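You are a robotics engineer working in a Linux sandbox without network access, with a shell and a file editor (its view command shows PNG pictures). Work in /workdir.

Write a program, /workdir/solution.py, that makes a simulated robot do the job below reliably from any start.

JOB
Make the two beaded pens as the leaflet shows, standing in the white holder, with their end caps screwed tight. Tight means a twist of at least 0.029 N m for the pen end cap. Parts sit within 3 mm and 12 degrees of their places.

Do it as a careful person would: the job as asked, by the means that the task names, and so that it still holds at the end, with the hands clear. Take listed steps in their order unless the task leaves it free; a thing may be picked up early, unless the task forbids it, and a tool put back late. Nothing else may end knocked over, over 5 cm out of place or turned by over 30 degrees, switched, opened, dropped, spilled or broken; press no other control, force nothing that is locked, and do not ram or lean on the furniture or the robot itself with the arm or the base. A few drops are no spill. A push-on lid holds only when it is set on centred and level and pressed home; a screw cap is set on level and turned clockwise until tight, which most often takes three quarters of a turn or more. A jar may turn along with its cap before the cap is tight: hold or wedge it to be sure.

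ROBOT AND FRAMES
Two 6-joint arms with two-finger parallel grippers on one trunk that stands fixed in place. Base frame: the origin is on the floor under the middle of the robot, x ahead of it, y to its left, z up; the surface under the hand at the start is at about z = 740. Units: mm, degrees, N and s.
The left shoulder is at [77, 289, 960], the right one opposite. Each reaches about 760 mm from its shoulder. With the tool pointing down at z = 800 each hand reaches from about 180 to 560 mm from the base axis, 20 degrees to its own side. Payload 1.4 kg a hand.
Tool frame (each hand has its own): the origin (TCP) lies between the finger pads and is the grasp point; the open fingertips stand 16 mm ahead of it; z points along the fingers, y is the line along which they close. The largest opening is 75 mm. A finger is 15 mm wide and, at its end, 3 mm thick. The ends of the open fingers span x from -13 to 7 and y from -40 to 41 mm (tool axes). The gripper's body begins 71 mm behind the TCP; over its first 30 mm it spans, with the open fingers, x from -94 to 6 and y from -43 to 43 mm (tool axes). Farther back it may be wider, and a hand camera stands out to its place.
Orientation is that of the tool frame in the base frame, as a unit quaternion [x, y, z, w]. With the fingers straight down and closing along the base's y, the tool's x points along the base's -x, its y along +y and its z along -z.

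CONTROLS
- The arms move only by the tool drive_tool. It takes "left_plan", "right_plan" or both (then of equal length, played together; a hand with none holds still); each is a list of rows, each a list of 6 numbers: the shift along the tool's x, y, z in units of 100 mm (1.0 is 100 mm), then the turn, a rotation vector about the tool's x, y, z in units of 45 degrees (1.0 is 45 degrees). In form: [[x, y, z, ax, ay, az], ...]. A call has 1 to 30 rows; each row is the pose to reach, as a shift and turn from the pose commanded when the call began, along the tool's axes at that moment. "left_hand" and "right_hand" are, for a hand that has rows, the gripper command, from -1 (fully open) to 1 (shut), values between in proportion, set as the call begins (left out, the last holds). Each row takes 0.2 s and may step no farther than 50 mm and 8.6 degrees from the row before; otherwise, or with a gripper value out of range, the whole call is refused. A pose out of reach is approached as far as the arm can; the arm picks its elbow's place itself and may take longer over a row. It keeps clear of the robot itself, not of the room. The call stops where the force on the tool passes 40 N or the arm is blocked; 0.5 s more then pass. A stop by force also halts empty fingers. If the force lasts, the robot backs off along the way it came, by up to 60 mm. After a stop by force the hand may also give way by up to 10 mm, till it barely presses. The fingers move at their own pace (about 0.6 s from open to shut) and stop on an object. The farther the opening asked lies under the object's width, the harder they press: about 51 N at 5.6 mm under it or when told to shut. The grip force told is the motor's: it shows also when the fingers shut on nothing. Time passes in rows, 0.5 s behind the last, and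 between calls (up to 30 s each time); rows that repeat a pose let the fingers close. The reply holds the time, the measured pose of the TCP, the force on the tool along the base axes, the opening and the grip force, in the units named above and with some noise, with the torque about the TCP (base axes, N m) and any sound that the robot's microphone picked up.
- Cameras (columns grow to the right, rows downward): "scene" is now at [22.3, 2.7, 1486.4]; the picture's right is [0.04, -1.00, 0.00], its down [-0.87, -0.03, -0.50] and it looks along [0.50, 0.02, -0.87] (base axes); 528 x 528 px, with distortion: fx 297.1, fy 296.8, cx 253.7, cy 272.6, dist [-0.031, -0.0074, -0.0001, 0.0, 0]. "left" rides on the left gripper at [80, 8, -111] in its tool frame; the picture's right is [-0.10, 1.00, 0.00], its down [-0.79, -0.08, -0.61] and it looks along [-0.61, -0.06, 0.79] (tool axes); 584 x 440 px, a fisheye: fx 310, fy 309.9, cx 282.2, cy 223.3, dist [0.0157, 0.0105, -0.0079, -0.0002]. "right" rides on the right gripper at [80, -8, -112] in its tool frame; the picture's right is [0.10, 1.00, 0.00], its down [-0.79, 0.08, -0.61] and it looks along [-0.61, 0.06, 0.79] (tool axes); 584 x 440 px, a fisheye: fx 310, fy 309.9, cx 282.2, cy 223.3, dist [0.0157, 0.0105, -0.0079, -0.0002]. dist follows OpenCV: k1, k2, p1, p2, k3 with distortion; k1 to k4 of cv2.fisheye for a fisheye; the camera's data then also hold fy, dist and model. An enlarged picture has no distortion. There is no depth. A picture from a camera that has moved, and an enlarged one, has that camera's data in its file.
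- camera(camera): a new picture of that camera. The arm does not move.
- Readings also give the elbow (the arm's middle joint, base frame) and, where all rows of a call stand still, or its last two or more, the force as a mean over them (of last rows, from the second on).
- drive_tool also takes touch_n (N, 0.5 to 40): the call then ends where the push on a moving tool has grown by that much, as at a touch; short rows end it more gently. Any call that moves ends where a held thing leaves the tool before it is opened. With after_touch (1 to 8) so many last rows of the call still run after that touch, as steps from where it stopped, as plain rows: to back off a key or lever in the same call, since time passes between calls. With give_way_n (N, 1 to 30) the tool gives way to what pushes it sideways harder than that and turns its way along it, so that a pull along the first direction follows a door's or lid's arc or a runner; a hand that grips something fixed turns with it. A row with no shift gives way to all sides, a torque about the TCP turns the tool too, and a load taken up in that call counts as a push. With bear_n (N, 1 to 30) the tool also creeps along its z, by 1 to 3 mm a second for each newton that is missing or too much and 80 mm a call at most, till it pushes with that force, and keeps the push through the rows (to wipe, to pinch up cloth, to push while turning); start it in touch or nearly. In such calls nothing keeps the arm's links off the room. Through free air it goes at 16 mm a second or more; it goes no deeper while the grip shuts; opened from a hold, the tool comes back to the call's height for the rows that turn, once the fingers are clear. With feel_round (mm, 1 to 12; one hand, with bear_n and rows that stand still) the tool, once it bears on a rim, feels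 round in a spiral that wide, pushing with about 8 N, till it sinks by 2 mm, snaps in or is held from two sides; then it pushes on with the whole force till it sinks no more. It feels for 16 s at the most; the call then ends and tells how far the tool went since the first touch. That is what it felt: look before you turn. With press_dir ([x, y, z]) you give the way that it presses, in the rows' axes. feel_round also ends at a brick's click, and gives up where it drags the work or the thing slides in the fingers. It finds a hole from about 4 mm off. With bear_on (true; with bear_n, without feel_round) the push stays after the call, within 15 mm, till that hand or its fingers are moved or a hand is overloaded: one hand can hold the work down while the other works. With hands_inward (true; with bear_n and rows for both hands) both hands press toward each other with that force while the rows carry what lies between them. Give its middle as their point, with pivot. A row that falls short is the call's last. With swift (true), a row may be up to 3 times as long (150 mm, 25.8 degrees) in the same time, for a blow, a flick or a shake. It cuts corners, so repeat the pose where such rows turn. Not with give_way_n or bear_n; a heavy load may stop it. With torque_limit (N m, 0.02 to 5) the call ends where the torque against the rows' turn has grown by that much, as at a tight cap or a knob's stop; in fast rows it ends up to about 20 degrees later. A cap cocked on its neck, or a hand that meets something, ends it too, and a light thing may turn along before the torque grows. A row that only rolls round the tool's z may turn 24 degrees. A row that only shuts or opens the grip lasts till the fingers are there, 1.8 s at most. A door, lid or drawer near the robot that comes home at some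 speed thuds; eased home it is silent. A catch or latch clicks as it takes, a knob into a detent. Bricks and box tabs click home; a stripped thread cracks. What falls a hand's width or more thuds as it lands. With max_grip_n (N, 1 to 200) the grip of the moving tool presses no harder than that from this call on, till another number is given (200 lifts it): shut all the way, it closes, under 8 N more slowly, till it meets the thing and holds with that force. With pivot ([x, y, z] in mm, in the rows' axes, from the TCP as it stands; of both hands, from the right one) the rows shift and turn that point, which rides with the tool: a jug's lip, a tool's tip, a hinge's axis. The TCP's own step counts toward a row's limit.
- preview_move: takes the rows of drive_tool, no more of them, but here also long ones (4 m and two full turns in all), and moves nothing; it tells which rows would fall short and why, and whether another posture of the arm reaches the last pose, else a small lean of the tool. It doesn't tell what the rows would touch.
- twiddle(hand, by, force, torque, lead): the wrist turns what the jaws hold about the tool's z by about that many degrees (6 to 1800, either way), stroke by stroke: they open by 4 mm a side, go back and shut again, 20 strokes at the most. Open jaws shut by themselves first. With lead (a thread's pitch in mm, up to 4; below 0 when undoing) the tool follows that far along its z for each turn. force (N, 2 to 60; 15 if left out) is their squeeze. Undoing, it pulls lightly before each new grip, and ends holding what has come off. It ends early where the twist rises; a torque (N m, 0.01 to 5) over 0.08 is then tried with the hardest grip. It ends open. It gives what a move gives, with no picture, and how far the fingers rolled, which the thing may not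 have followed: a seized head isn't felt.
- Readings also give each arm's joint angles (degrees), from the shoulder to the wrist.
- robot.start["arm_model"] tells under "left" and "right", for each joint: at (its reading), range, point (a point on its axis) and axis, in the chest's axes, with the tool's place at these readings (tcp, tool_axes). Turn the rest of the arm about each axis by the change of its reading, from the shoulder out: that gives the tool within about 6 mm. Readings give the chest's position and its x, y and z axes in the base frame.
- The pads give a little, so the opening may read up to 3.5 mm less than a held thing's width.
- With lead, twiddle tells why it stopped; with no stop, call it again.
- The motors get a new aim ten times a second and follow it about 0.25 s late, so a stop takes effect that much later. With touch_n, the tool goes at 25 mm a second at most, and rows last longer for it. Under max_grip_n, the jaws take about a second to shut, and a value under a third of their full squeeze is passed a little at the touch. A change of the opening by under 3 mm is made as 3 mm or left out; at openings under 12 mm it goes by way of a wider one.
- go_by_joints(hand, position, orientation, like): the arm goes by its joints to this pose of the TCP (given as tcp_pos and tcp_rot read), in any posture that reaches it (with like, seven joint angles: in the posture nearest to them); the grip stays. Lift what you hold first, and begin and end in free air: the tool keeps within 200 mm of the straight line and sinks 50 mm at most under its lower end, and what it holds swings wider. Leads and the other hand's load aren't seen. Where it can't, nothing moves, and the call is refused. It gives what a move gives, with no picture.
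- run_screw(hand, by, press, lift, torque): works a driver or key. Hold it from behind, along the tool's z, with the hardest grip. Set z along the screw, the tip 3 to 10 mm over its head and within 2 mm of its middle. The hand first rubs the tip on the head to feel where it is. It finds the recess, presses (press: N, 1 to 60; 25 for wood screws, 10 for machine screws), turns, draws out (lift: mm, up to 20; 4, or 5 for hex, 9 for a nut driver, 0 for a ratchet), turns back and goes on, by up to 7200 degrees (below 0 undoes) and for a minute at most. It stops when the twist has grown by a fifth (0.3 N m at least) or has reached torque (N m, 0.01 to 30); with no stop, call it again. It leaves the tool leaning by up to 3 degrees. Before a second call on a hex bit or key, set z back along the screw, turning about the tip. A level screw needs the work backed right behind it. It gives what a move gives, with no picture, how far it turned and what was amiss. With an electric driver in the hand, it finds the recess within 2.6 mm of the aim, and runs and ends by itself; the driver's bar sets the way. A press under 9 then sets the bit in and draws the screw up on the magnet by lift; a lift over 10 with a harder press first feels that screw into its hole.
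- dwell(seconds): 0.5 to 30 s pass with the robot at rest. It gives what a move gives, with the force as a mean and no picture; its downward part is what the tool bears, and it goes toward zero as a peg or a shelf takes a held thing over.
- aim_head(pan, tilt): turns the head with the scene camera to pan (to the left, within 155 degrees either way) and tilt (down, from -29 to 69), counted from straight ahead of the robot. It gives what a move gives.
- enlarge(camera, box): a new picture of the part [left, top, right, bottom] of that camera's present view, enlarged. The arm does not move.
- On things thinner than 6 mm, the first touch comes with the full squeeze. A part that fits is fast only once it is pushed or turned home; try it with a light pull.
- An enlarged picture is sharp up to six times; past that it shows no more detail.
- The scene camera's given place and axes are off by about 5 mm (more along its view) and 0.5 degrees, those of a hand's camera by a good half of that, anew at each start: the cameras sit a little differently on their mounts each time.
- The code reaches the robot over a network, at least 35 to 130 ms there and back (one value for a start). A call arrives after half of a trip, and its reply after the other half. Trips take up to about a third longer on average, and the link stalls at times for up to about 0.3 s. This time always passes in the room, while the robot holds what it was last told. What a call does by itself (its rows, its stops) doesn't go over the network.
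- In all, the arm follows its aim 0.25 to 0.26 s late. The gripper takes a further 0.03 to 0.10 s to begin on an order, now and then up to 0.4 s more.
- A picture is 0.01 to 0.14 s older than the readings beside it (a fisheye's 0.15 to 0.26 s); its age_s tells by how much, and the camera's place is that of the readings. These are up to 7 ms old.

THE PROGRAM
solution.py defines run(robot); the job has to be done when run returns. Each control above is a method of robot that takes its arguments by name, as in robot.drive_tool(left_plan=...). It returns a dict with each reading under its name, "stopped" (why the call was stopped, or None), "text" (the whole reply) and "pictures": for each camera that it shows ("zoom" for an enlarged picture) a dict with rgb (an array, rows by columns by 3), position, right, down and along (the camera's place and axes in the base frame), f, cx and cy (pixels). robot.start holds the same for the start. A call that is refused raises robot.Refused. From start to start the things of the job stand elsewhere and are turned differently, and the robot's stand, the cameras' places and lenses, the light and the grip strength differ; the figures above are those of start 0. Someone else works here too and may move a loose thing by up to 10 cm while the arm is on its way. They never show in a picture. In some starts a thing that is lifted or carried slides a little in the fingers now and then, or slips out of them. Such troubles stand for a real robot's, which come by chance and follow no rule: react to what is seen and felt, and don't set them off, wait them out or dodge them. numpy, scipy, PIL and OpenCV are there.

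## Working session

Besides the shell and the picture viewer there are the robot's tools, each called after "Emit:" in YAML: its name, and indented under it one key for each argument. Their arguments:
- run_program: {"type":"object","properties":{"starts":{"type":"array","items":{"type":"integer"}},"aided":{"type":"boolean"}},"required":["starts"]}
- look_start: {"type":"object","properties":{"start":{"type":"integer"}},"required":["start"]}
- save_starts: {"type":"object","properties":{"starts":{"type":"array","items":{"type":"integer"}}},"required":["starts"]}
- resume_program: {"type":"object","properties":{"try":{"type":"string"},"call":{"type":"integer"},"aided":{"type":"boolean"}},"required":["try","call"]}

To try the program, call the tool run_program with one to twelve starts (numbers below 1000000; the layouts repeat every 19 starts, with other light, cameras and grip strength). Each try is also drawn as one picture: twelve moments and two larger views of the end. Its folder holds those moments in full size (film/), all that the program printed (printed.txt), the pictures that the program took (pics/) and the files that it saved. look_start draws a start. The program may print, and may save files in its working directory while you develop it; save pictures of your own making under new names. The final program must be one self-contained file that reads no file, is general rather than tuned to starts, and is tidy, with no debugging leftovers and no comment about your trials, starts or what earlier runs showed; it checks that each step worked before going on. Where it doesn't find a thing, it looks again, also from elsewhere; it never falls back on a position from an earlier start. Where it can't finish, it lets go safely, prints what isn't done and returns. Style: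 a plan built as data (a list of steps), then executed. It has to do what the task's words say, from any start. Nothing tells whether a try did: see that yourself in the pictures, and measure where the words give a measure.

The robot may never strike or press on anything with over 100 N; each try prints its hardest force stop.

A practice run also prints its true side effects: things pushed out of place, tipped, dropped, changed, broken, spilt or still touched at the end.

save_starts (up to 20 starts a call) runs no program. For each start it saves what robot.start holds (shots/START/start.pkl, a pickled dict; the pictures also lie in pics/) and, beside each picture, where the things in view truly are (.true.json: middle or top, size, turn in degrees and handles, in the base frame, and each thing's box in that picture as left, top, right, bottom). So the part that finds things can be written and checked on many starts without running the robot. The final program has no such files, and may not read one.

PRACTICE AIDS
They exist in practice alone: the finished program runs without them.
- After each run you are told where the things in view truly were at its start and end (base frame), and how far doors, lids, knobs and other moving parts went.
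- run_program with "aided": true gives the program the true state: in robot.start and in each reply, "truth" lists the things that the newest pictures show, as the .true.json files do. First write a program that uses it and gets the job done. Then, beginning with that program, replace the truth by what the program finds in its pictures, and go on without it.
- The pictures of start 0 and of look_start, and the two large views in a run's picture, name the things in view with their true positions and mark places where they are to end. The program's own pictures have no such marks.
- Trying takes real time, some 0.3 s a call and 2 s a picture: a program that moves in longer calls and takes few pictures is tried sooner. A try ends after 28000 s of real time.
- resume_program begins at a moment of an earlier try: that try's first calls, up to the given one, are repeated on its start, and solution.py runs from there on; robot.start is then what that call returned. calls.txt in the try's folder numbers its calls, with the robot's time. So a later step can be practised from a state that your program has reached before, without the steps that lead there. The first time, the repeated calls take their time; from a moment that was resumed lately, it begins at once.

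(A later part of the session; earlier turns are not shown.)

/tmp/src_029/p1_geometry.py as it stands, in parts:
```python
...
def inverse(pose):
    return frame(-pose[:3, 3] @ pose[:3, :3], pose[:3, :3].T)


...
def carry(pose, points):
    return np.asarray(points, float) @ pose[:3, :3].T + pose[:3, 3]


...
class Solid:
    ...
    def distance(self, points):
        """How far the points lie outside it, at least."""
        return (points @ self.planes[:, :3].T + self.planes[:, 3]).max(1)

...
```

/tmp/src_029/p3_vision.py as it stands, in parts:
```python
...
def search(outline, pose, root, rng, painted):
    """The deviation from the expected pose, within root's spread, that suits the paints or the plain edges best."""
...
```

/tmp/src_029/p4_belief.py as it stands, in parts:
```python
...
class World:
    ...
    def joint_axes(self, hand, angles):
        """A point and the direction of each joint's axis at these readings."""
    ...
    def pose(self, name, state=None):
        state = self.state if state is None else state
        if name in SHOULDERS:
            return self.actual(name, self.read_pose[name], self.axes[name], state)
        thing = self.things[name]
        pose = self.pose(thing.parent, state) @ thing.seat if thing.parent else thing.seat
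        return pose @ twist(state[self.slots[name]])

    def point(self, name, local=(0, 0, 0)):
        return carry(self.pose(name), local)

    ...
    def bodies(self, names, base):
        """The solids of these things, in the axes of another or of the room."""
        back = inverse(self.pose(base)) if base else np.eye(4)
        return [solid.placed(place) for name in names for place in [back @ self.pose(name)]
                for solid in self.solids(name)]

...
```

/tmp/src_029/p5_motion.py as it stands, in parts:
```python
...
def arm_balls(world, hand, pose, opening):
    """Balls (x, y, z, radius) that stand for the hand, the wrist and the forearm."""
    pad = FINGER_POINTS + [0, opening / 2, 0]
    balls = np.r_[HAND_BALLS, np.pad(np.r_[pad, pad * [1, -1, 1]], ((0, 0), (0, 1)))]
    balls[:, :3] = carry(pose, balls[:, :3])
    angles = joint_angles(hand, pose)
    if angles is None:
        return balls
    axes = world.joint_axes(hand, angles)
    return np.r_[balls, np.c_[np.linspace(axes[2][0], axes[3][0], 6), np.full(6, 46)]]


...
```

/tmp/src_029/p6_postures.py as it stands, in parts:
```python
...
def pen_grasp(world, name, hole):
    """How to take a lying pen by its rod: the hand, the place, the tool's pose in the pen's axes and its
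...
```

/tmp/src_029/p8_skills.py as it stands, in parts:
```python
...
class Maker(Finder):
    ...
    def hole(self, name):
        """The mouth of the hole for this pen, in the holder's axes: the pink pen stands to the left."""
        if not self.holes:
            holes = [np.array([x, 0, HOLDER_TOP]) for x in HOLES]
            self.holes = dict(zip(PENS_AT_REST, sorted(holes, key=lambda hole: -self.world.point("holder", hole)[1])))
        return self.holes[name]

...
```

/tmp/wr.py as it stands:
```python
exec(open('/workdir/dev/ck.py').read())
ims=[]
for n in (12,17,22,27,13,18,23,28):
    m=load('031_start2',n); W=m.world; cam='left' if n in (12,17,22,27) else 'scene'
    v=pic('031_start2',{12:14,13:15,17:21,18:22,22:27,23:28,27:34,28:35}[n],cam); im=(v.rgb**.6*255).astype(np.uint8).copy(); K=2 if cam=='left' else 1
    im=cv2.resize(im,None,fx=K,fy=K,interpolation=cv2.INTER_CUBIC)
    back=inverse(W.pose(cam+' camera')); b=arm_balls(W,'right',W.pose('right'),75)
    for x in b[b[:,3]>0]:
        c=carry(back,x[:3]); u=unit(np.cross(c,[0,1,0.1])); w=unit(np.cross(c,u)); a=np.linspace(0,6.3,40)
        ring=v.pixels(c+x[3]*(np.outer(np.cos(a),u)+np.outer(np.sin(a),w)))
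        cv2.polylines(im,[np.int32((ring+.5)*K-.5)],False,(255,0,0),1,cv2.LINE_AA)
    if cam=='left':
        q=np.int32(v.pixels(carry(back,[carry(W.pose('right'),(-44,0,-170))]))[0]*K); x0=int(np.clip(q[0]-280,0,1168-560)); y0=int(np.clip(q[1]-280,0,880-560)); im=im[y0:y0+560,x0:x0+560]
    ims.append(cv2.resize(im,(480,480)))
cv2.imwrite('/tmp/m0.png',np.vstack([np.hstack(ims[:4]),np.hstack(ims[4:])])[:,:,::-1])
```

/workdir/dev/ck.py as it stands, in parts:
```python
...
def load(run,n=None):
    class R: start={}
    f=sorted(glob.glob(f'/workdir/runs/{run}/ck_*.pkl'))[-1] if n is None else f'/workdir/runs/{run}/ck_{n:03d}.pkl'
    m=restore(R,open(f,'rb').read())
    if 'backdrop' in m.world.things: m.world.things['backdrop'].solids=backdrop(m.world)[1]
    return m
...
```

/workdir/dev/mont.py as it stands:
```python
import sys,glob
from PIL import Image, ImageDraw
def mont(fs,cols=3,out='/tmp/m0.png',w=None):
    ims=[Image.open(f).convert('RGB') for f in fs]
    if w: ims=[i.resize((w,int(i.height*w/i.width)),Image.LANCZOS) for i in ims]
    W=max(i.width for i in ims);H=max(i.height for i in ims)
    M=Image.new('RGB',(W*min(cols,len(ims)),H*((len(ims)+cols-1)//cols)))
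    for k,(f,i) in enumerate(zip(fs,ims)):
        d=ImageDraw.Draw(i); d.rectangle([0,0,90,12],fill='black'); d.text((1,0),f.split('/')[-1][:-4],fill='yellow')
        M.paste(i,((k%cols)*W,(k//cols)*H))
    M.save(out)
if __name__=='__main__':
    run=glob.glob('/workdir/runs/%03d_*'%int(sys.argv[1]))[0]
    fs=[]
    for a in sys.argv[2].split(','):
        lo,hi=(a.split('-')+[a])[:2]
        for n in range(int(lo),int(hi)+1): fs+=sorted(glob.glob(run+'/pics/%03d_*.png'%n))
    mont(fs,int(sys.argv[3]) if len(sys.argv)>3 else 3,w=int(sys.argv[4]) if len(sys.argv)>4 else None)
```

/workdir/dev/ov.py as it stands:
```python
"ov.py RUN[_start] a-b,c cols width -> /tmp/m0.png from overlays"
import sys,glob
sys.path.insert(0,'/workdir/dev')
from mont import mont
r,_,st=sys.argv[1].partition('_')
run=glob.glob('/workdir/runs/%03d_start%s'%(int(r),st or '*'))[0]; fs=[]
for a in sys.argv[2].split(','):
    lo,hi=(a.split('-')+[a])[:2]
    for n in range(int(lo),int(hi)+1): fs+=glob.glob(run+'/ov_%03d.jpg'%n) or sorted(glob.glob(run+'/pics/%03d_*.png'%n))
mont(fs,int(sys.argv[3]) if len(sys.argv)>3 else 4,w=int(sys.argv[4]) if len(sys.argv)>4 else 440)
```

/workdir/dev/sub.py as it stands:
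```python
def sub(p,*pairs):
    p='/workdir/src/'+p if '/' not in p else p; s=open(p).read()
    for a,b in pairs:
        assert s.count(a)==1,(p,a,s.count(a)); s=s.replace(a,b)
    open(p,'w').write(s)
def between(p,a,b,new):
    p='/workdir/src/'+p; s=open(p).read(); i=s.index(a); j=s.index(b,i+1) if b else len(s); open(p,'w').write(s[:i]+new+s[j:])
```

View /tmp/m0.png

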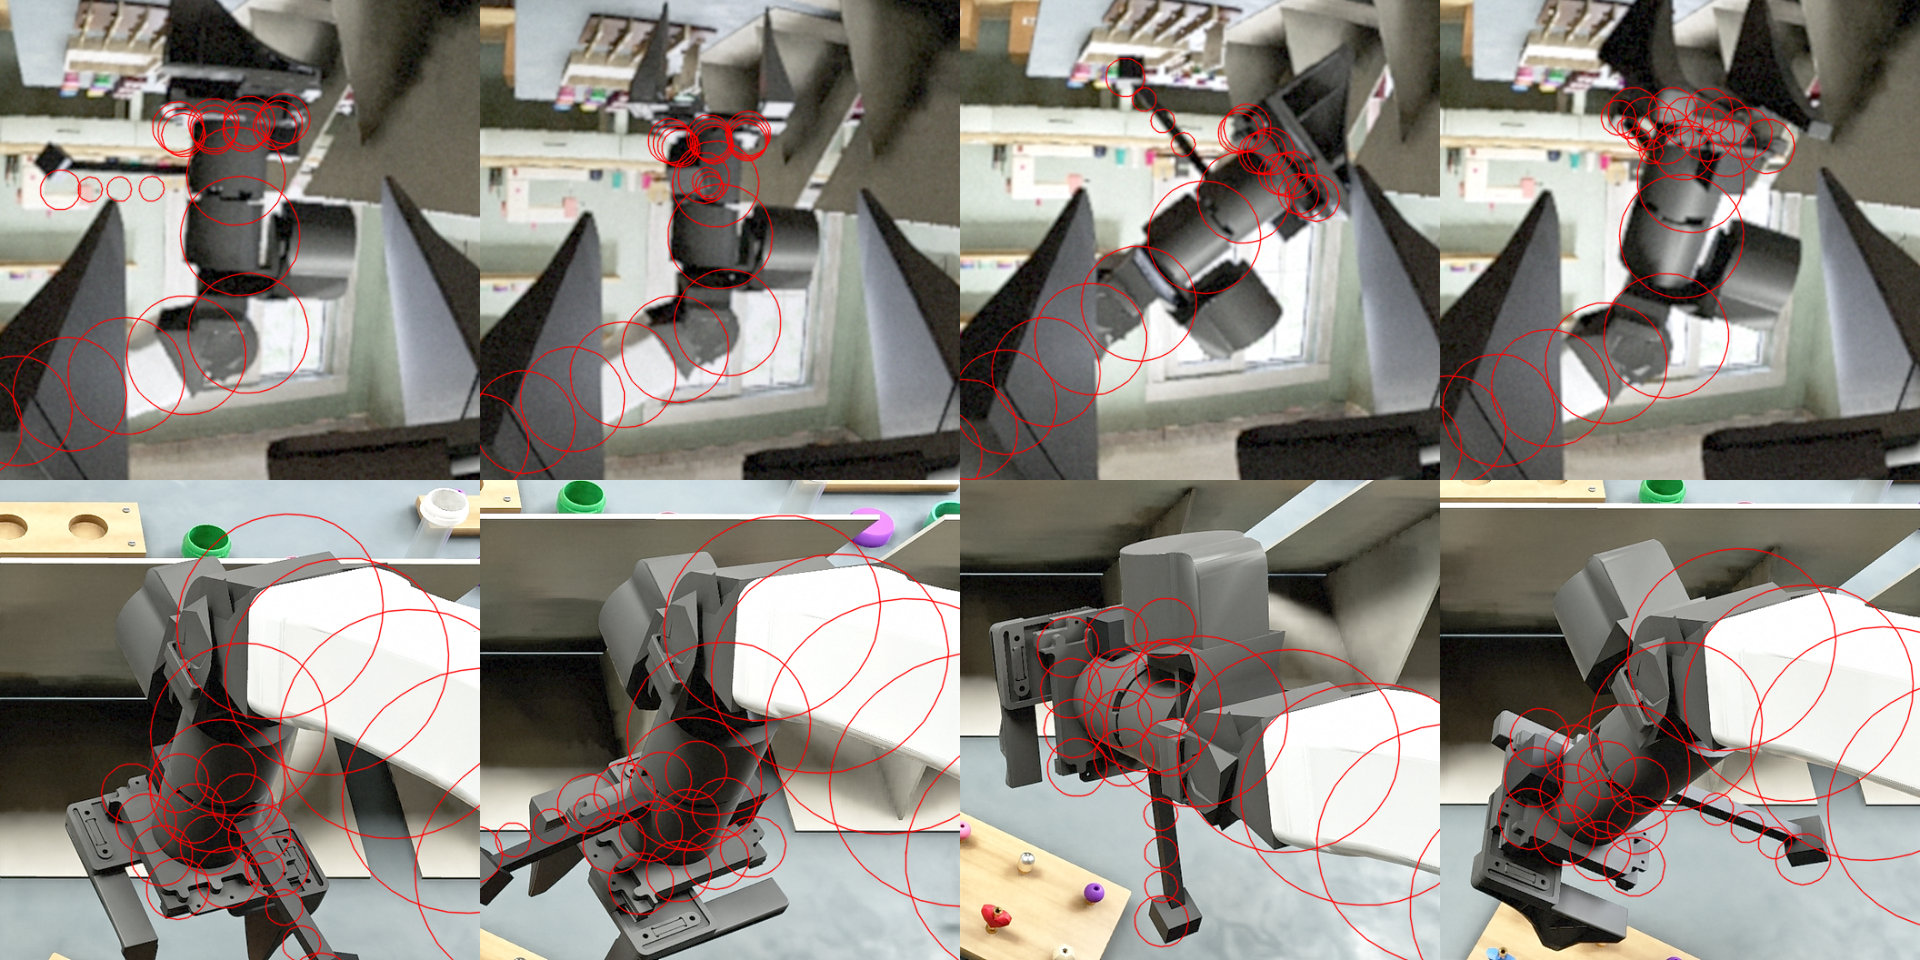

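```bash
cd /workdir; python3 - <<'E'
exec(open('/workdir/dev/sub.py').read())
sub('p5_motion.py',('''    axes = world.joint_axes(hand, angles)
    return np.r_[balls, np.c_[np.linspace(axes[2][0], axes[3][0], 6), np.full(6, 46)]]
''','''    (elbow, _), (wrist, _), (hub, axis) = world.joint_axes(hand, angles)[2:5]
    housing = hub + 25 * axis * np.sign(axis @ (hub - wrist))
    return np.r_[balls, np.c_[np.linspace(elbow, wrist, 6), np.full(6, 46)], [[*housing, 40]]]
'''),('''stand for the hand, the wrist and the forearm."""''','''stand for the hand, the forearm and the wrist with its motor's housing."""'''))
E
python3 /tmp/wr.py; sed -n 36,75p runs/029_start100/log.txt | cut -c1-200
```

```text
 20   27.8 CHECKPOINT survey left left board holder rest
 20   27.8 == stand_pen pink pen
 20   27.8 == take_pen pink pen
 20   27.8 == park right
 21   29.8 play left 1 {'max_grip_n': 200, 'left_hand': 0.41} at [358.5  10.6 884.8] err [ 0.76 -0.09 -2.54] 0.3 F [0.9, -0.4, -0.4] w 21.8 0.1  
 22   33.4 play left 15  at [336.7 -49.9 815.6] err [-0.56 -0.2   2.41] 0.5 F [-1.2, 3.7, 0.3] w 21.8 0.0  
 23   33.4    fit left left OK 0.74 [ 1.11  0.05 -0.17  0.03 -0.05  0.05]
 23   33.4    fit left rest OK 0.67 [ 1.05 -0.    1.01  0.61  0.16 -0.44]
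 24   33.4    fit left pink pen OK 0.89 [-0.34 -0.55  0.19 -0.58  0.2  -0.  ]
 25   35.8 play left 7  at [341.1 -44.6 776.4] err [-2.11 -0.53  2.88] 0.4 F [-1.5, 1.9, 0.4] w 21.8 0.0  
 26   37.2 play left 4  at [342.8 -45.2 774. ] err [-2.95 -1.8   6.36] 0.5 F [-1.9, 0.5, 0.4] w 21.8 0.2  
 27   38.4 play left 3  at [343.  -45.2 773.6] err [-3.49 -3.62  9.46] 0.8 F [0.3, -1.7, 4.4] w 21.8 0.1  
 28   39.5 play left 3  at [342.9 -45.3 773.3] err [-4.27 -5.53 12.2 ] 0.9 F [-1.1, -0.9, 5.7] w 21.8 0.1  
 29   39.5    fit left pink pen OK 0.79 [-0.51  2.18 -0.81 -0.12 -0.47 -0.15]
 30   40.9 play left 3  at [341.7 -46.2 771.9] err [-5.66 -7.94 13.19] 1.1 F [-0.8, -2.1, 5.2] w 21.8 0.2  
 31   42.0 play left 3  at [345.4 -43.6 772.1] err [-4.96 -7.48 14.49] 1.1 F [-0.8, -1.8, 4.4] w 21.8 1.0  
 32   42.0    fit left pink pen OK 0.67 [-0.82 -0.02 -1.1  -0.15 -0.03 -0.02]
 33   43.2 play left 2  at [345.5 -44.3 771.3] err [-2.83 -7.57 14.4 ] 1.3 F [-0.4, -2.0, 5.2] w 21.8 0.0  
 34   43.2    fit left pink pen OK 0.81 [-1.   -0.1   0.24  0.18 -0.05  0.01]
 35   44.3 play left 2  at [345.8 -44.  770.8] err [-0.49 -7.9  14.82] 1.6 F [-0.1, -2.0, 4.5] w 21.8 0.0  
 36   44.3    fit left pink pen OK 0.93 [-0.49  0.04  0.03  0.11 -0.09  0.  ]
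 37   45.5 play left 2  at [345.8 -44.  770.6] err [ 1.84 -8.33 15.23] 1.9 F [0.0, -1.9, 6.1] w 21.8 0.0  
 38   45.5    fit left pink pen OK 0.94 [-0.26  0.06 -0.01  0.04 -0.03  0.01]
 39   46.6 play left 2  at [345.4 -44.1 770.6] err [ 3.84 -8.85 15.65] 2.3 F [0.5, -2.2, 4.6] w 21.8 0.1  
 39   46.6 TROUBLE the left arm is held up
 39   46.6 == recover pink pen
 39   46.6 == disengage
 40   47.8 play left 2  at [345.5 -44.5 772.5] err [ 0.  -0.5  1.9] 0.6 F [2.3, -3.8, 0.7] w 21.8 0.1  
 41   48.5 play right 1  at [ 359.3 -336.5 1069.3] err [0.4 0.8 0.4] 0.2 F [-0.4, -0.1, -0.2] w 75.1 0.0  
 42   49.5 play left 1 {'max_grip_n': 200, 'left_hand': 0.31} at [345.2 -43.2 772.9] err [-0.2  0.8  2.2] 0.3 F [-0.3, 0.2, -0.2] w 25.8 0.0  
 43   50.9 play left 4  at [334.7 -45.  810.8] err [-2.26  2.91 -4.51] 0.8 F [1.3, -0.7, 0.0] w 25.8 0.1  
 43   50.9 == find_furniture
 43   50.9 == park left
 45   57.5 play left 27  at [ 357.3  342.1 1071.6] err [ 1.05 -0.03  1.29] 0.5 F [-0.2, -0.9, -0.3] w 25.8 0.0  
 45   57.5 == park right
 48   58.5 == find left board
 49   58.5    fit scene left board OK 0.91 [ 1.33  3.42 -0.48 -0.1  -0.01 -0.09]
 49   58.5 == find right board
 50   58.5    fit scene right board OK 0.90 [ 2.1  -0.42 -0.22  0.04 -0.04 -0.03]
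 50   58.5 == find rest
```

View /tmp/m0.png

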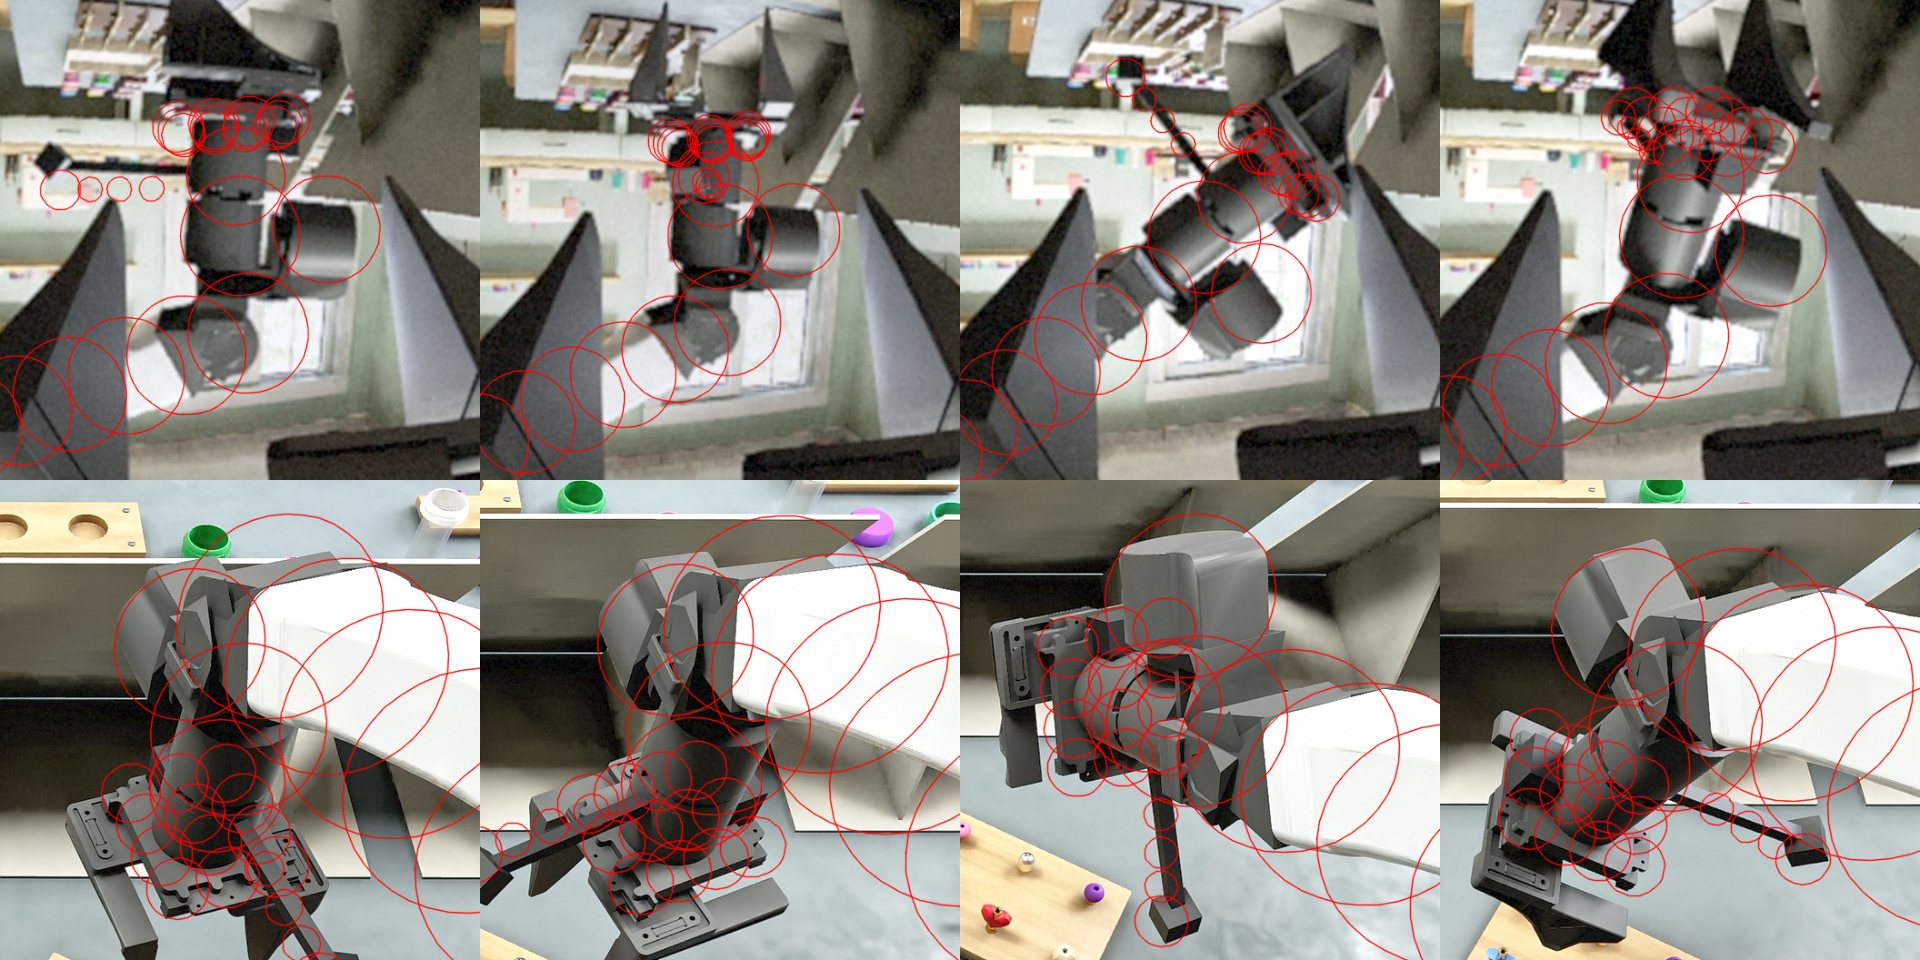

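```bash
cd /workdir; python3 dev/ov.py 29_100 23,24,29,32,34,38 3 560; python3 - <<'E'
exec(open('/workdir/dev/ck.py').read())
import pickle
R=pickle.load(open('/workdir/runs/029_start100/rec.pkl','rb'))
m=load('029_start100',20); W=m.world
hand,hold,grasp,put=pen_grasp(W,'pink pen',W.point('holder',m.hole('pink pen')))
tool=W.pose('pink pen')@grasp; print(hand,hold,tool[:3,3],'z',tool[:3,2],'y',tool[:3,1], 'in rest',carry(inverse(W.pose('rest')),carry(tool,[[0,11,16],[0,-11,16]])))
b=arm_balls(W,hand,tool,22)
for nm in ['rest','teal pen','holder','right board']:
    d=np.min([s.distance(b[:,:3])-b[:,3] for s in W.bodies([nm],None)],axis=0); print('   ',nm,d.min().round(1),carry(inverse(tool),b[d.argmin(),:3]).round())
E
```

```text
left 120 [343.85 -43.06 770.58] z [ 0.15  0.15 -0.98] y [ 0.98 -0.17  0.12] in rest [[ 46.91  -9.97  16.28]
 [ 46.91 -31.81  13.6 ]]
    rest 6.5 [ -5. -13.  16.]
    teal pen 27.4 [-14.  15.   6.]
    holder 111.9 [  87.    0. -120.]
    right board 58.7 [-15.  30. -43.]
```

View /tmp/m0.png

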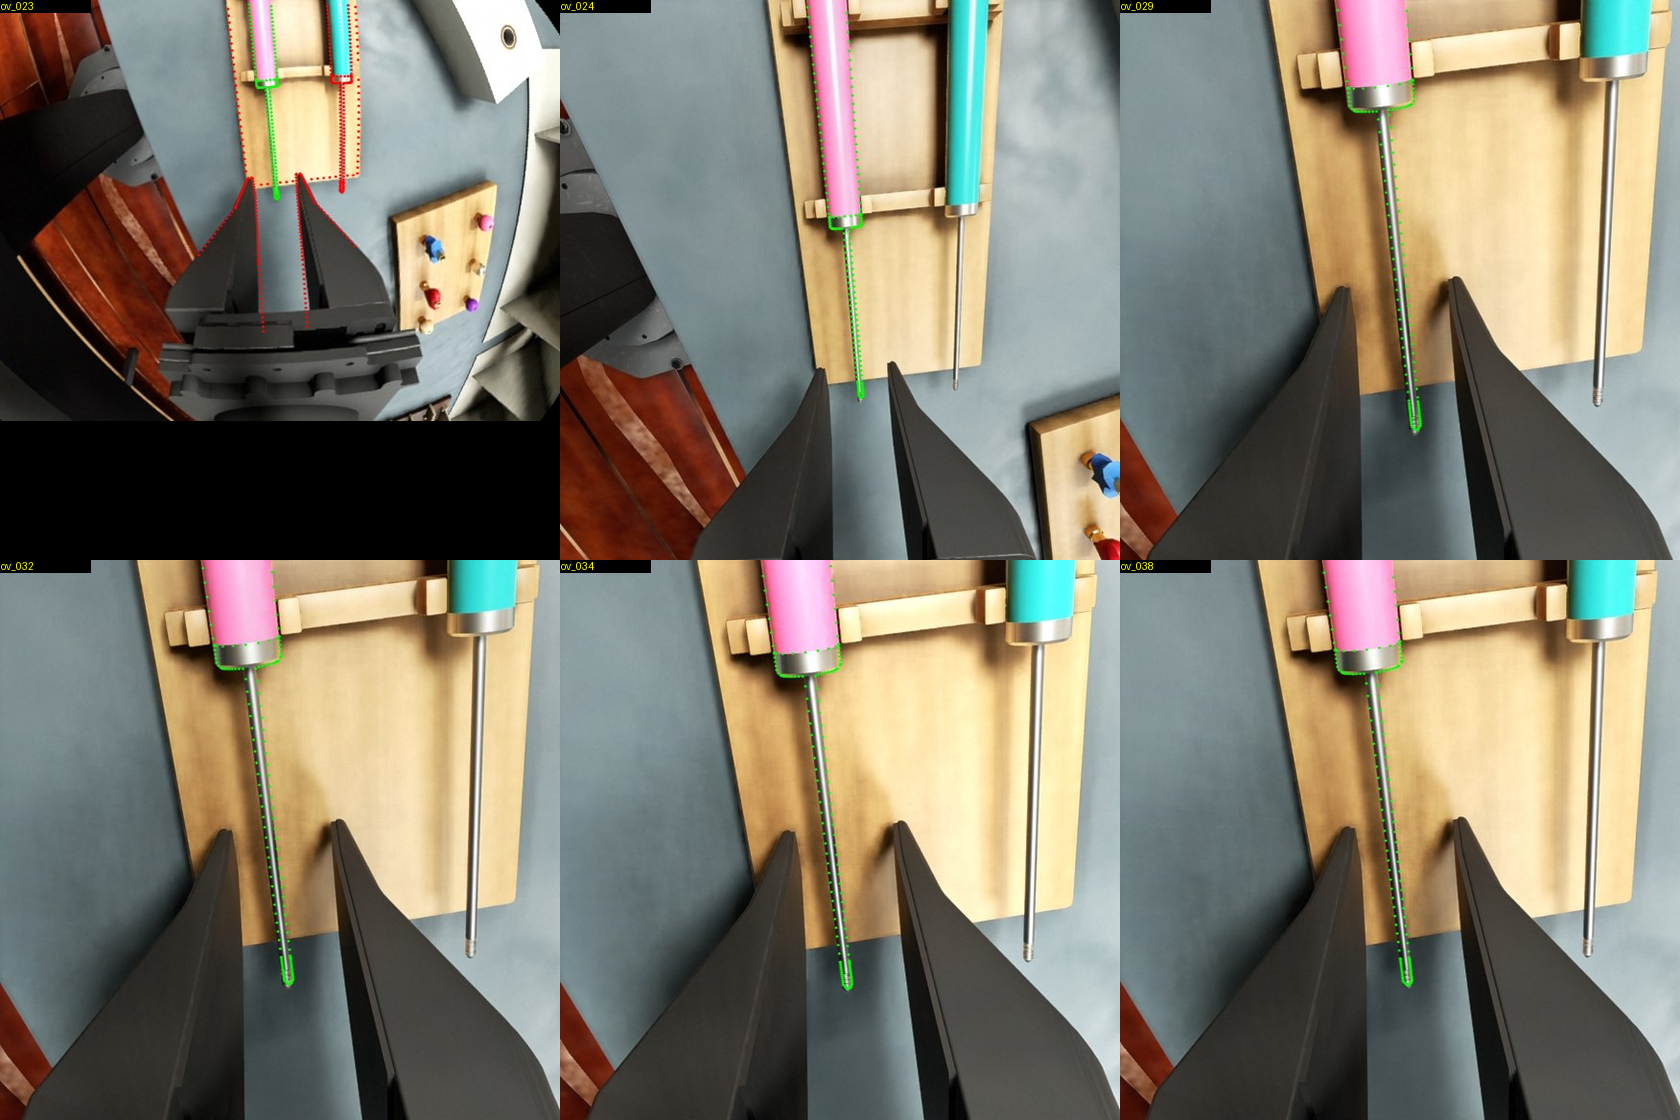

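```bash
cd /workdir; python3 - <<'E'
import glob,re
for f in sorted(glob.glob('runs/029_*/log.txt')):
    L=open(f).read().split('\n')
    for i,l in enumerate(L):
        if '== take_pen' in l:
            j=next(k for k in range(i,len(L)) if '== seize' in L[k] or 'TROUBLE' in L[k])
            print(f.split('/')[1][9:],L[i][23:],' | '.join('%s z%s e%s F%s'%(x.split()[0],re.search(r'at \[(.*?)\]',x).group(1).split()[2],re.search(r'err \[(.*?)\]',x).group(1).split()[2],re.search(r'F \[(.*?)\]',x).group(1).split()[2]) for x in L[i:j+2] if ' play ' in x and float(re.search(r'at \[(.*?)\]',x).group(1).split()[2])<790)[-230:])
E
sed -n 75,110p runs/029_start100/log.txt | cut -c1-170
```

```text
100 pink pen 5 z776.4 e2.88 F0.4 | 26 z774. e6.36 F0.4 | 27 z773.6 e9.46 F4.4 | 28 z773.3 e12.2 F5.7 | 30 z771.9 e13.19 F5.2 | 31 z772.1 e14.49 F4.4 | 33 z771.3 e14.4 F5.2 | 35 z770.8 e14.82 F4.5 | 37 z770.6 e15.23 F6.1 | 39 z770.6 e15.65 F4.6
100 pink pen 60 z771.4 e-2.76 F-0.5 | 61 z775.5 e1.34 F0.0 | 62 z771.4 e1.83 F2.0 | 63 z771.4 e1.83 F0.4 | 65 z771.8 e1.54 F1.0 | 67 z771.4 e1.14 F0.0
100 teal pen 386 z776.9 e2.71 F-0.2 | 387 z771.2 e3.16 F1.0 | 389 z772.2 e3.16 F0.5
101 pink pen 26 z776.1 e2.4 F0.7 | 27 z771.1 e3.03 F1.5 | 29 z770.8 e3.59 F2.3 | 30 z770.5 e3.75 F2.6 | 31 z770.7 e3.33 F0.4 | 33 z770.5 e3.13 F0.5
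101 teal pen 346 z778.3 e4.59 F0.5 | 347 z770.6 e4.59 F0.2 | 349 z768.7 e2.99 F0.4
102 pink pen 26 z775.7 e2.82 F0.0 | 27 z770.6 e3.36 F2.7 | 29 z769.3 e2.31 F0.3 | 30 z770.1 e2.18 F-0.5 | 32 z769.7 e2.18 F0.3
102 teal pen 374 z772.2 e-0.78 F1.3 | 375 z768.9 e-1.86 F0.4 | 377 z770. e-1.26 F-0.3
103 pink pen 26 z775.4 e2.6 F0.3 | 27 z770.7 e3.28 F1.6 | 29 z769.3 e3.08 F-0.5
103 teal pen 372 z782.9 e10.03 F0.6 | 373 z779.9 e19.28 F1.6
103 teal pen 408 z775.1 e1.66 F0.3 | 409 z771.4 e3.07 F-0.1 | 411 z770.4 e2.37 F0.3
104 pink pen 25 z777.8 e3.88 F-0.4 | 26 z770.2 e3.31 F-0.1 | 27 z770. e3.11 F0.6 | 29 z771.2 e3.9 F0.8 | 30 z771.2 e3.99 F0.6 | 31 z771. e3.95 F1.0 | 33 z770.9 e5.03 F1.1 | 35 z771. e5.03 F1.8
104 teal pen 335 z774.3 e2.49 F0.5 | 336 z769.7 e3.09 F-0.2 | 337 z768.7 e2.09 F-0.3 | 339 z767.7 e0.75 F0.4 | 340 z767.8 e-0.83 F0.5 | 341 z768.7 e-1.35 F0.5 | 343 z768.7 e-1.25 F0.0
105 pink pen 26 z775.7 e3.02 F0.5 | 27 z769.5 e2.41 F0.4 | 29 z768.8 e1.85 F0.3 | 30 z769.8 e1.6 F0.4 | 32 z769.3 e1.7 F-0.6
105 teal pen 487 z772.4 e-0.5 F0.0 | 488 z769.7 e-0.84 F0.0 | 490 z768.8 e-1.67 F-0.1 | 492 z768.4 e-1.77 F1.4
108 pink pen 25 z775.6 e2.35 F1.2 | 26 z773.3 e5.24 F0.5 | 27 z773. e7.85 F3.6 | 28 z772.6 e10.21 F4.3 | 30 z772.3 e12.01 F2.1 | 31 z771.5 e13.25 F5.0 | 33 z769.4 e11.25 F3.1
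108 teal pen 423 z776.7 e2.7 F0.3 | 424 z770.4 e2.23 F0.4 | 426 z770.9 e2.19 F1.5 | 428 z770.5 e1.59 F0.4
109 pink pen 25 z775.7 e2.37 F-0.4 | 26 z769.8 e1.92 F0.2 | 28 z768.8 e1.72 F1.2
109 teal pen 367 z775.2 e1.99 F1.2 | 368 z769.9 e1.86 F1.3 | 370 z769.5 e1.25 F1.3 | 372 z768.9 e0.95 F0.9
110 pink pen 25 z775.7 e2.35 F-0.3 | 26 z769.7 e1.76 F0.0 | 28 z769.5 e1.56 F0.4
110 teal pen 323 z774.6 e0.64 F0.1 | 324 z771.8 e1.66 F-0.1 | 326 z768.7 e0.1 F0.5 | 327 z770.8 e0.37 F0.1 | 329 z770.7 e0.27 F1.1
111 pink pen 26 z774. e1.26 F-0.2 | 27 z770.6 e1.73 F0.6 | 29 z769.5 e1.03 F0.0
111 teal pen 328 z776.3 e3.47 F-0.8 | 329 z769.4 e2.7 F0.9 | 331 z769.3 e2.6 F1.3
113 pink pen 25 z774.5 e1.27 F0.5 | 26 z769.1 e0.14 F1.6 | 27 z769.7 e-0.08 F0.0 | 29 z769.4 e-0.08 F-0.4
113 teal pen 393 z773.3 e-0.65 F0.0 | 394 z771.4 e0.19 F-0.2 | 396 z772.3 e0.19 F0.0
99 pink pen 26 z775.5 e2.52 F-0.5 | 27 z769.3 e1.61 F0.2 | 28 z769.5 e1.08 F-0.7 | 29 z770.4 e1.3 F0.0 | 31 z769.8 e0.3 F0.7
99 teal pen 347 z770.9 e-2.42 F1.4 | 348 z770.9 e-1.66 F1.1 | 349 z770.5 e-1.73 F0.1 | 351 z768.5 e-3.33 F-1.4 | 352 z768.6 e-4.77 F0.3 | 353 z768.5 e-6.45 F-0.3 | 355 z768. e-6.65 F1.1
 50   58.5 == find rest
 51   58.5    fit scene rest OK 0.67 [-3.04 -1.53 -0.12  0.05  0.08 -0.55]
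 51   58.5 == find holder
 52   58.5    fit scene holder OK 1.00 [ 0.12 -0.95  0.39  0.02 -0.05 -0.16]
 52   58.5 == inspect pink pen
 52   58.5 == park right
 53   65.6 play left 18  at [336.9  21.4 845.5] err [0.01 1.55 1.88] 0.3 F [-1.2, -0.4, -0.2] w 25.8 0.0  
 54   65.6    fit left left OK 0.78 [ 0.79  0.07 -0.52  0.04 -0.03  0.05]
 54   65.6    fit left rest OK 0.64 [ 5.89  3.22 -0.12  0.32  0.01  0.69]
 55   65.6    fit left pink pen OK 0.74 [-0.32  0.47 -0.08  0.44  0.03 -0.02]
 55   65.6 == stand_pen pink pen
 55   65.6 == take_pen pink pen
 55   65.6 == park right
 56   67.4 play left 1 {'max_grip_n': 200, 'left_hand': 0.41} at [336.7  22.  845.6] err [0.41 0.58 1.62] 0.2 F [-0.2, 1.1, -0.1] w 21.8 0.0  
 57   70.6 play left 13  at [344.1 -55.  815.3] err [-0.05 -1.21  1.49] 0.5 F [-1.5, 2.7, -0.1] w 21.8 0.0  
 58   70.6    fit left left OK 0.75 [ 0.74  0.04 -0.33  0.03 -0.03  0.05]
 58   70.6    fit left rest OK 0.76 [-3.28 -1.37  1.57  0.19  0.34 -0.07]
 59   70.6    fit left pink pen OK 0.90 [ 0.11 -0.19  0.82 -0.04 -0.09  0.01]
 60   73.0 play left 7  at [342.  -44.1 771.4] err [-2.73  0.71 -2.76] 0.4 F [-1.8, 2.5, -0.5] w 21.8 0.1  
 61   74.2 play left 3  at [345.1 -47.5 775.5] err [-2.63 -2.25  1.34] 0.5 F [-1.4, 2.1, 0.0] w 21.8 0.1  
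 62   75.4 play left 3  at [345.7 -45.1 771.4] err [-1.67 -2.92  1.83] 0.5 F [-0.1, -3.0, 2.0] w 21.8 0.0  
 63   76.3 play left 2  at [345.2 -44.8 771.4] err [-1.26 -2.78  1.83] 0.6 F [0.2, -0.4, 0.4] w 21.8 0.1  
 64   76.3    fit left pink pen OK 0.82 [ 0.61  0.51 -1.8  -0.19 -0.08 -0.02]
 65   77.5 play left 2  at [344.5 -45.6 771.8] err [-0.7  -4.69  1.54] 0.8 F [0.3, -1.8, 1.0] w 21.8 0.0  
 66   77.5    fit left pink pen OK 0.84 [-0.14  0.3  -0.42 -0.08 -0.03  0.  ]
 66   77.5 == seize left pink pen
 67   79.4 play left 3 {'max_grip_n': 200, 'left_hand': 1.0} at [343.9 -42.7 771.4] err [-0.9  -1.69  1.14] 0.3 F [0.2, -1.6, 0.0] w 1.0 55.1  
 68   81.2 play left 6  at [343.  -43.3 802.3] err [-1.3  -1.06 -4.18] 0.5 F [-1.5, 3.7, 0.1] w 1.0 55.1  
 69   81.2    fit left pink pen OK 0.89 [ 0.46 -0.19 -0.35 -0.32 -0.07  0.  ]
 69   81.2 == hang pink pen
 69   81.2 == park right
 70   86.6 play left 23  at [333.2   5.9 990.9] err [-0.22 -1.83 -3.32] 1.0 F [0.4, -0.3, -0.2] w 1.0 55.3  
 71   86.6    fit scene pink pen OK 0.86 [-2.92 -1.38 -3.97  0.59 -0.1  -0.17]
 72   89.1 play left 8  at [482.1  85.2 923.4] err [-3.15 -0.56 -0.76] 0.4 F [-0.4, 0.2, 1.0] w 1.0 55.0  
 73   93.5 play right 18  at [433.8  -5.9 913.2] err [-0.55 -1.38  1.97] 0.5 F [-0.7, -0.3, 0.7] w 75.1 0.1  
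 74   93.5    fit right holder OK 0.69 [-1.13 -4.84 -3.51 -0.98  0.02 -0.39]
```

```bash
cd /workdir; python3 - <<'E'
import pickle
for s,a,b in ((100,22,44),(100,57,68),(108,22,35)):
    R=pickle.load(open(f'runs/029_start{s}/rec.pkl','rb'))
    for n in range(a,b):
        if R[n][0]=='drive_tool':
            r=R[n][2]; print(s,n,r['left_tcp_pos'],r['left_joint angles'],r['left_wrist_force'],r['left_wrist_torque'],r['left_gripper_width'],r['left_grip_force'])
E
python3 dev/ov.py 29_108 23,24,29,32 4 480;  sed -n 36,58p runs/029_start108/log.txt | cut -c1-170
```

```text
100 22 [333.7, -63.2, 813.0] [60.4, 57.3, 0.0, 59.7, 63.4, 101.2, -37.2] [-1.2, 3.7, 0.3] [-0.04, 0.02, 0.02] 21.8 0.0
100 25 [337.8, -58.7, 774.7] [60.1, 60.2, 0.0, 63.4, 56.8, 102.3, -38.0] [-1.5, 1.9, 0.4] [0.01, 0.06, 0.0] 21.8 0.0
100 26 [339.5, -59.3, 772.3] [60.0, 60.8, 0.0, 62.9, 56.8, 102.3, -38.1] [-1.9, 0.5, 0.4] [0.0, -0.01, 0.01] 21.8 0.2
100 27 [339.7, -59.3, 772.0] [59.9, 60.5, 0.0, 63.5, 56.1, 102.3, -38.2] [0.3, -1.7, 4.4] [-0.07, 0.09, 0.06] 21.8 0.1
100 28 [339.6, -59.4, 771.7] [59.9, 60.3, 0.0, 63.9, 55.8, 102.3, -38.3] [-1.1, -0.9, 5.7] [0.02, 0.13, 0.06] 21.8 0.1
100 30 [339.9, -59.1, 771.6] [59.9, 60.1, 0.0, 64.5, 55.3, 102.3, -38.5] [-0.8, -2.1, 5.2] [0.02, 0.1, 0.0] 21.8 0.2
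100 31 [343.6, -56.6, 771.7] [59.4, 60.0, 0.0, 64.5, 55.2, 102.3, -39.1] [-0.8, -1.8, 4.4] [0.04, 0.08, 0.0] 21.8 1.0
100 33 [344.0, -56.4, 771.4] [59.4, 59.8, 0.0, 65.0, 54.7, 102.3, -39.1] [-0.4, -2.0, 5.2] [-0.05, 0.09, 0.05] 21.8 0.0
100 35 [343.8, -56.3, 771.5] [59.4, 59.3, 0.0, 65.9, 53.9, 102.3, -39.1] [-0.1, -2.0, 4.5] [0.0, 0.14, 0.02] 21.8 0.0
100 37 [343.6, -56.3, 771.6] [59.4, 58.9, 0.0, 66.6, 53.2, 102.4, -39.0] [0.0, -1.9, 6.1] [-0.02, 0.11, 0.01] 21.8 0.0
100 39 [343.1, -56.4, 771.7] [59.5, 58.5, 0.0, 67.5, 52.5, 102.5, -39.0] [0.5, -2.2, 4.6] [-0.05, 0.11, -0.01] 21.8 0.1
100 40 [343.1, -56.9, 773.6] [59.6, 57.8, 0.0, 68.3, 51.8, 102.6, -39.2] [2.3, -3.8, 0.7] [0.0, 0.01, 0.04] 21.8 0.1
100 41 [342.7, -56.7, 773.2] [59.6, 57.8, 0.0, 68.3, 51.8, 102.6, -39.1] [0.9, -1.6, 0.5] [0.0, -0.03, 0.02] 21.8 0.1
100 42 [342.9, -55.6, 773.9] [59.5, 57.8, 0.0, 68.2, 52.2, 102.7, -39.1] [-0.3, 0.2, -0.2] [-0.03, -0.03, -0.01] 25.8 0.0
100 43 [331.8, -57.4, 811.1] [60.8, 54.4, 0.0, 65.9, 59.0, 102.7, -38.1] [1.3, -0.7, 0.0] [0.0, 0.0, -0.04] 25.8 0.1
100 57 [340.8, -68.0, 814.1] [58.6, 66.2, 0.0, 42.1, 76.3, 96.8, -39.8] [-1.5, 2.7, -0.1] [-0.02, 0.0, 0.02] 21.8 0.0
100 60 [338.6, -56.8, 771.0] [58.3, 66.5, 0.0, 51.9, 67.2, 97.4, -40.3] [-1.8, 2.5, -0.5] [0.0, 0.0, 0.02] 21.8 0.1
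100 61 [341.7, -60.3, 775.1] [58.2, 66.6, 0.0, 50.6, 67.6, 97.4, -40.3] [-1.4, 2.1, 0.0] [-0.01, 0.02, 0.03] 21.8 0.1
100 62 [342.4, -58.0, 771.0] [58.0, 66.3, 0.0, 52.0, 66.4, 97.4, -40.5] [-0.1, -3.0, 2.0] [-0.01, 0.06, -0.01] 21.8 0.0
100 63 [341.9, -57.7, 771.0] [58.0, 66.0, 0.0, 52.5, 66.0, 97.4, -40.5] [0.2, -0.4, 0.4] [0.0, 0.04, 0.01] 21.8 0.1
100 65 [342.0, -57.3, 771.1] [58.0, 65.7, 0.0, 53.2, 65.6, 97.4, -40.6] [0.3, -1.8, 1.0] [-0.04, 0.06, -0.01] 21.8 0.0
100 67 [341.8, -54.3, 770.7] [57.8, 65.5, 0.0, 53.6, 65.8, 97.4, -40.7] [0.2, -1.6, 0.0] [0.01, 0.01, 0.06] 1.0 55.1
108 22 [374.7, -67.8, 814.6] [57.6, 60.2, 0.0, 54.1, 61.1, 105.4, -34.7] [-0.1, -0.4, 0.6] [0.0, 0.0, 0.03] 21.8 0.1
108 25 [380.4, -62.9, 775.3] [57.3, 63.1, 0.0, 58.4, 53.9, 106.9, -36.2] [-1.9, 3.3, 1.2] [-0.04, -0.03, 0.01] 21.8 0.1
108 26 [382.4, -64.3, 773.0] [57.2, 63.8, 0.0, 57.5, 53.9, 106.9, -36.3] [-1.6, 1.7, 0.5] [0.0, 0.03, 0.02] 21.8 0.1
108 27 [383.2, -64.2, 772.8] [57.1, 63.6, 0.0, 57.8, 53.5, 106.9, -36.6] [0.1, -2.3, 3.6] [-0.01, 0.09, 0.01] 21.8 0.1
108 28 [383.1, -63.9, 772.6] [57.1, 63.0, 0.0, 59.1, 52.4, 106.9, -36.6] [-0.1, -1.2, 4.3] [-0.02, 0.08, 0.04] 21.8 0.1
108 30 [386.4, -61.0, 773.1] [56.6, 62.3, 0.0, 60.4, 51.3, 106.9, -37.2] [0.5, -1.3, 2.1] [0.03, 0.05, 0.02] 21.8 0.1
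108 31 [386.2, -60.9, 772.3] [56.6, 62.3, 0.0, 60.5, 51.2, 107.0, -37.2] [0.4, -2.5, 5.0] [-0.03, 0.1, 0.05] 21.8 0.0
108 33 [385.3, -59.2, 770.3] [56.6, 62.0, 0.0, 61.8, 50.2, 107.0, -37.4] [-0.6, -1.8, 3.1] [0.07, 0.02, 0.14] 1.0 58.6
108 34 [383.8, -58.1, 797.8] [56.7, 59.5, 0.0, 60.0, 55.0, 107.0, -37.6] [0.3, -1.4, -0.8] [-0.04, -0.03, -0.01] 1.0 59.1
 20   28.4 CHECKPOINT survey left left board holder rest
 20   28.4 == stand_pen pink pen
 20   28.4 == take_pen pink pen
 20   28.4 == park right
 21   30.8 play left 1 {'max_grip_n': 200, 'left_hand': 0.41} at [393.7  -2.8 884.1] err [-0.03  1.2  -2.67] 0.3 F [0.1, -0.4, -0.5] w 21.8 0.1  
 22   34.0 play left 13  at [371.2 -49.  815.5] err [0.54 0.34 3.29] 0.7 F [-0.1, -0.4, 0.6] w 21.8 0.1  
 23   34.0    fit left left OK 0.74 [ 1.11  0.11 -0.1   0.12 -0.08  0.  ]
 23   34.0    fit left rest OK 0.70 [ 0.96 -0.58  0.31  1.37 -0.37 -0.99]
 24   34.0    fit left pink pen OK 0.79 [ 0.25  0.16  0.98 -0.1   0.01  0.06]
 25   36.6 play left 7  at [377.3 -42.  775.6] err [-1.81 -0.34  2.35] 0.3 F [-1.9, 3.3, 1.2] w 21.8 0.1  
 26   37.8 play left 3  at [379.3 -43.3 773.3] err [-2.44 -2.66  5.24] 0.2 F [-1.6, 1.7, 0.5] w 21.8 0.1  
 27   39.0 play left 3  at [380.  -43.2 773. ] err [-2.42 -4.82  7.85] 0.5 F [0.1, -2.3, 3.6] w 21.8 0.1  
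 28   40.2 play left 3  at [379.9 -42.9 772.6] err [-2.39 -6.67 10.21] 0.8 F [-0.1, -1.2, 4.3] w 21.8 0.1  
 29   40.2    fit left pink pen OK 0.84 [-0.56  1.09 -2.17 -0.77 -0.13 -0.12]
 30   41.7 play left 3  at [381.5 -42.  772.3] err [-2.05 -8.28 12.01] 1.1 F [0.5, -1.3, 2.1] w 21.8 0.1  
 31   42.7 play left 2  at [381.3 -41.9 771.5] err [-1.55 -8.52 13.25] 1.1 F [0.4, -2.5, 5.0] w 21.8 0.0  
 32   42.7    fit left pink pen OK 0.91 [-0.5  -0.45 -0.24 -0.07  0.14 -0.02]
 32   42.7 == seize left pink pen
 33   44.4 play left 3 {'max_grip_n': 200, 'left_hand': 1.0} at [380.7 -40.4 769.4] err [-2.45 -6.82 11.25] 1.1 F [-0.6, -1.8, 3.1] w 1.0 58.6  
 34   46.6 play left 8  at [379.6 -39.  797.2] err [-1.38  0.94 -7.52] 0.6 F [0.3, -1.4, -0.8] w 1.0 59.1  
 35   46.6    fit left pink pen OK 0.96 [-0.18  0.19 -1.11  0.05  0.27 -0.03]
 35   46.6 == hang pink pen
 35   46.6 == park right
```

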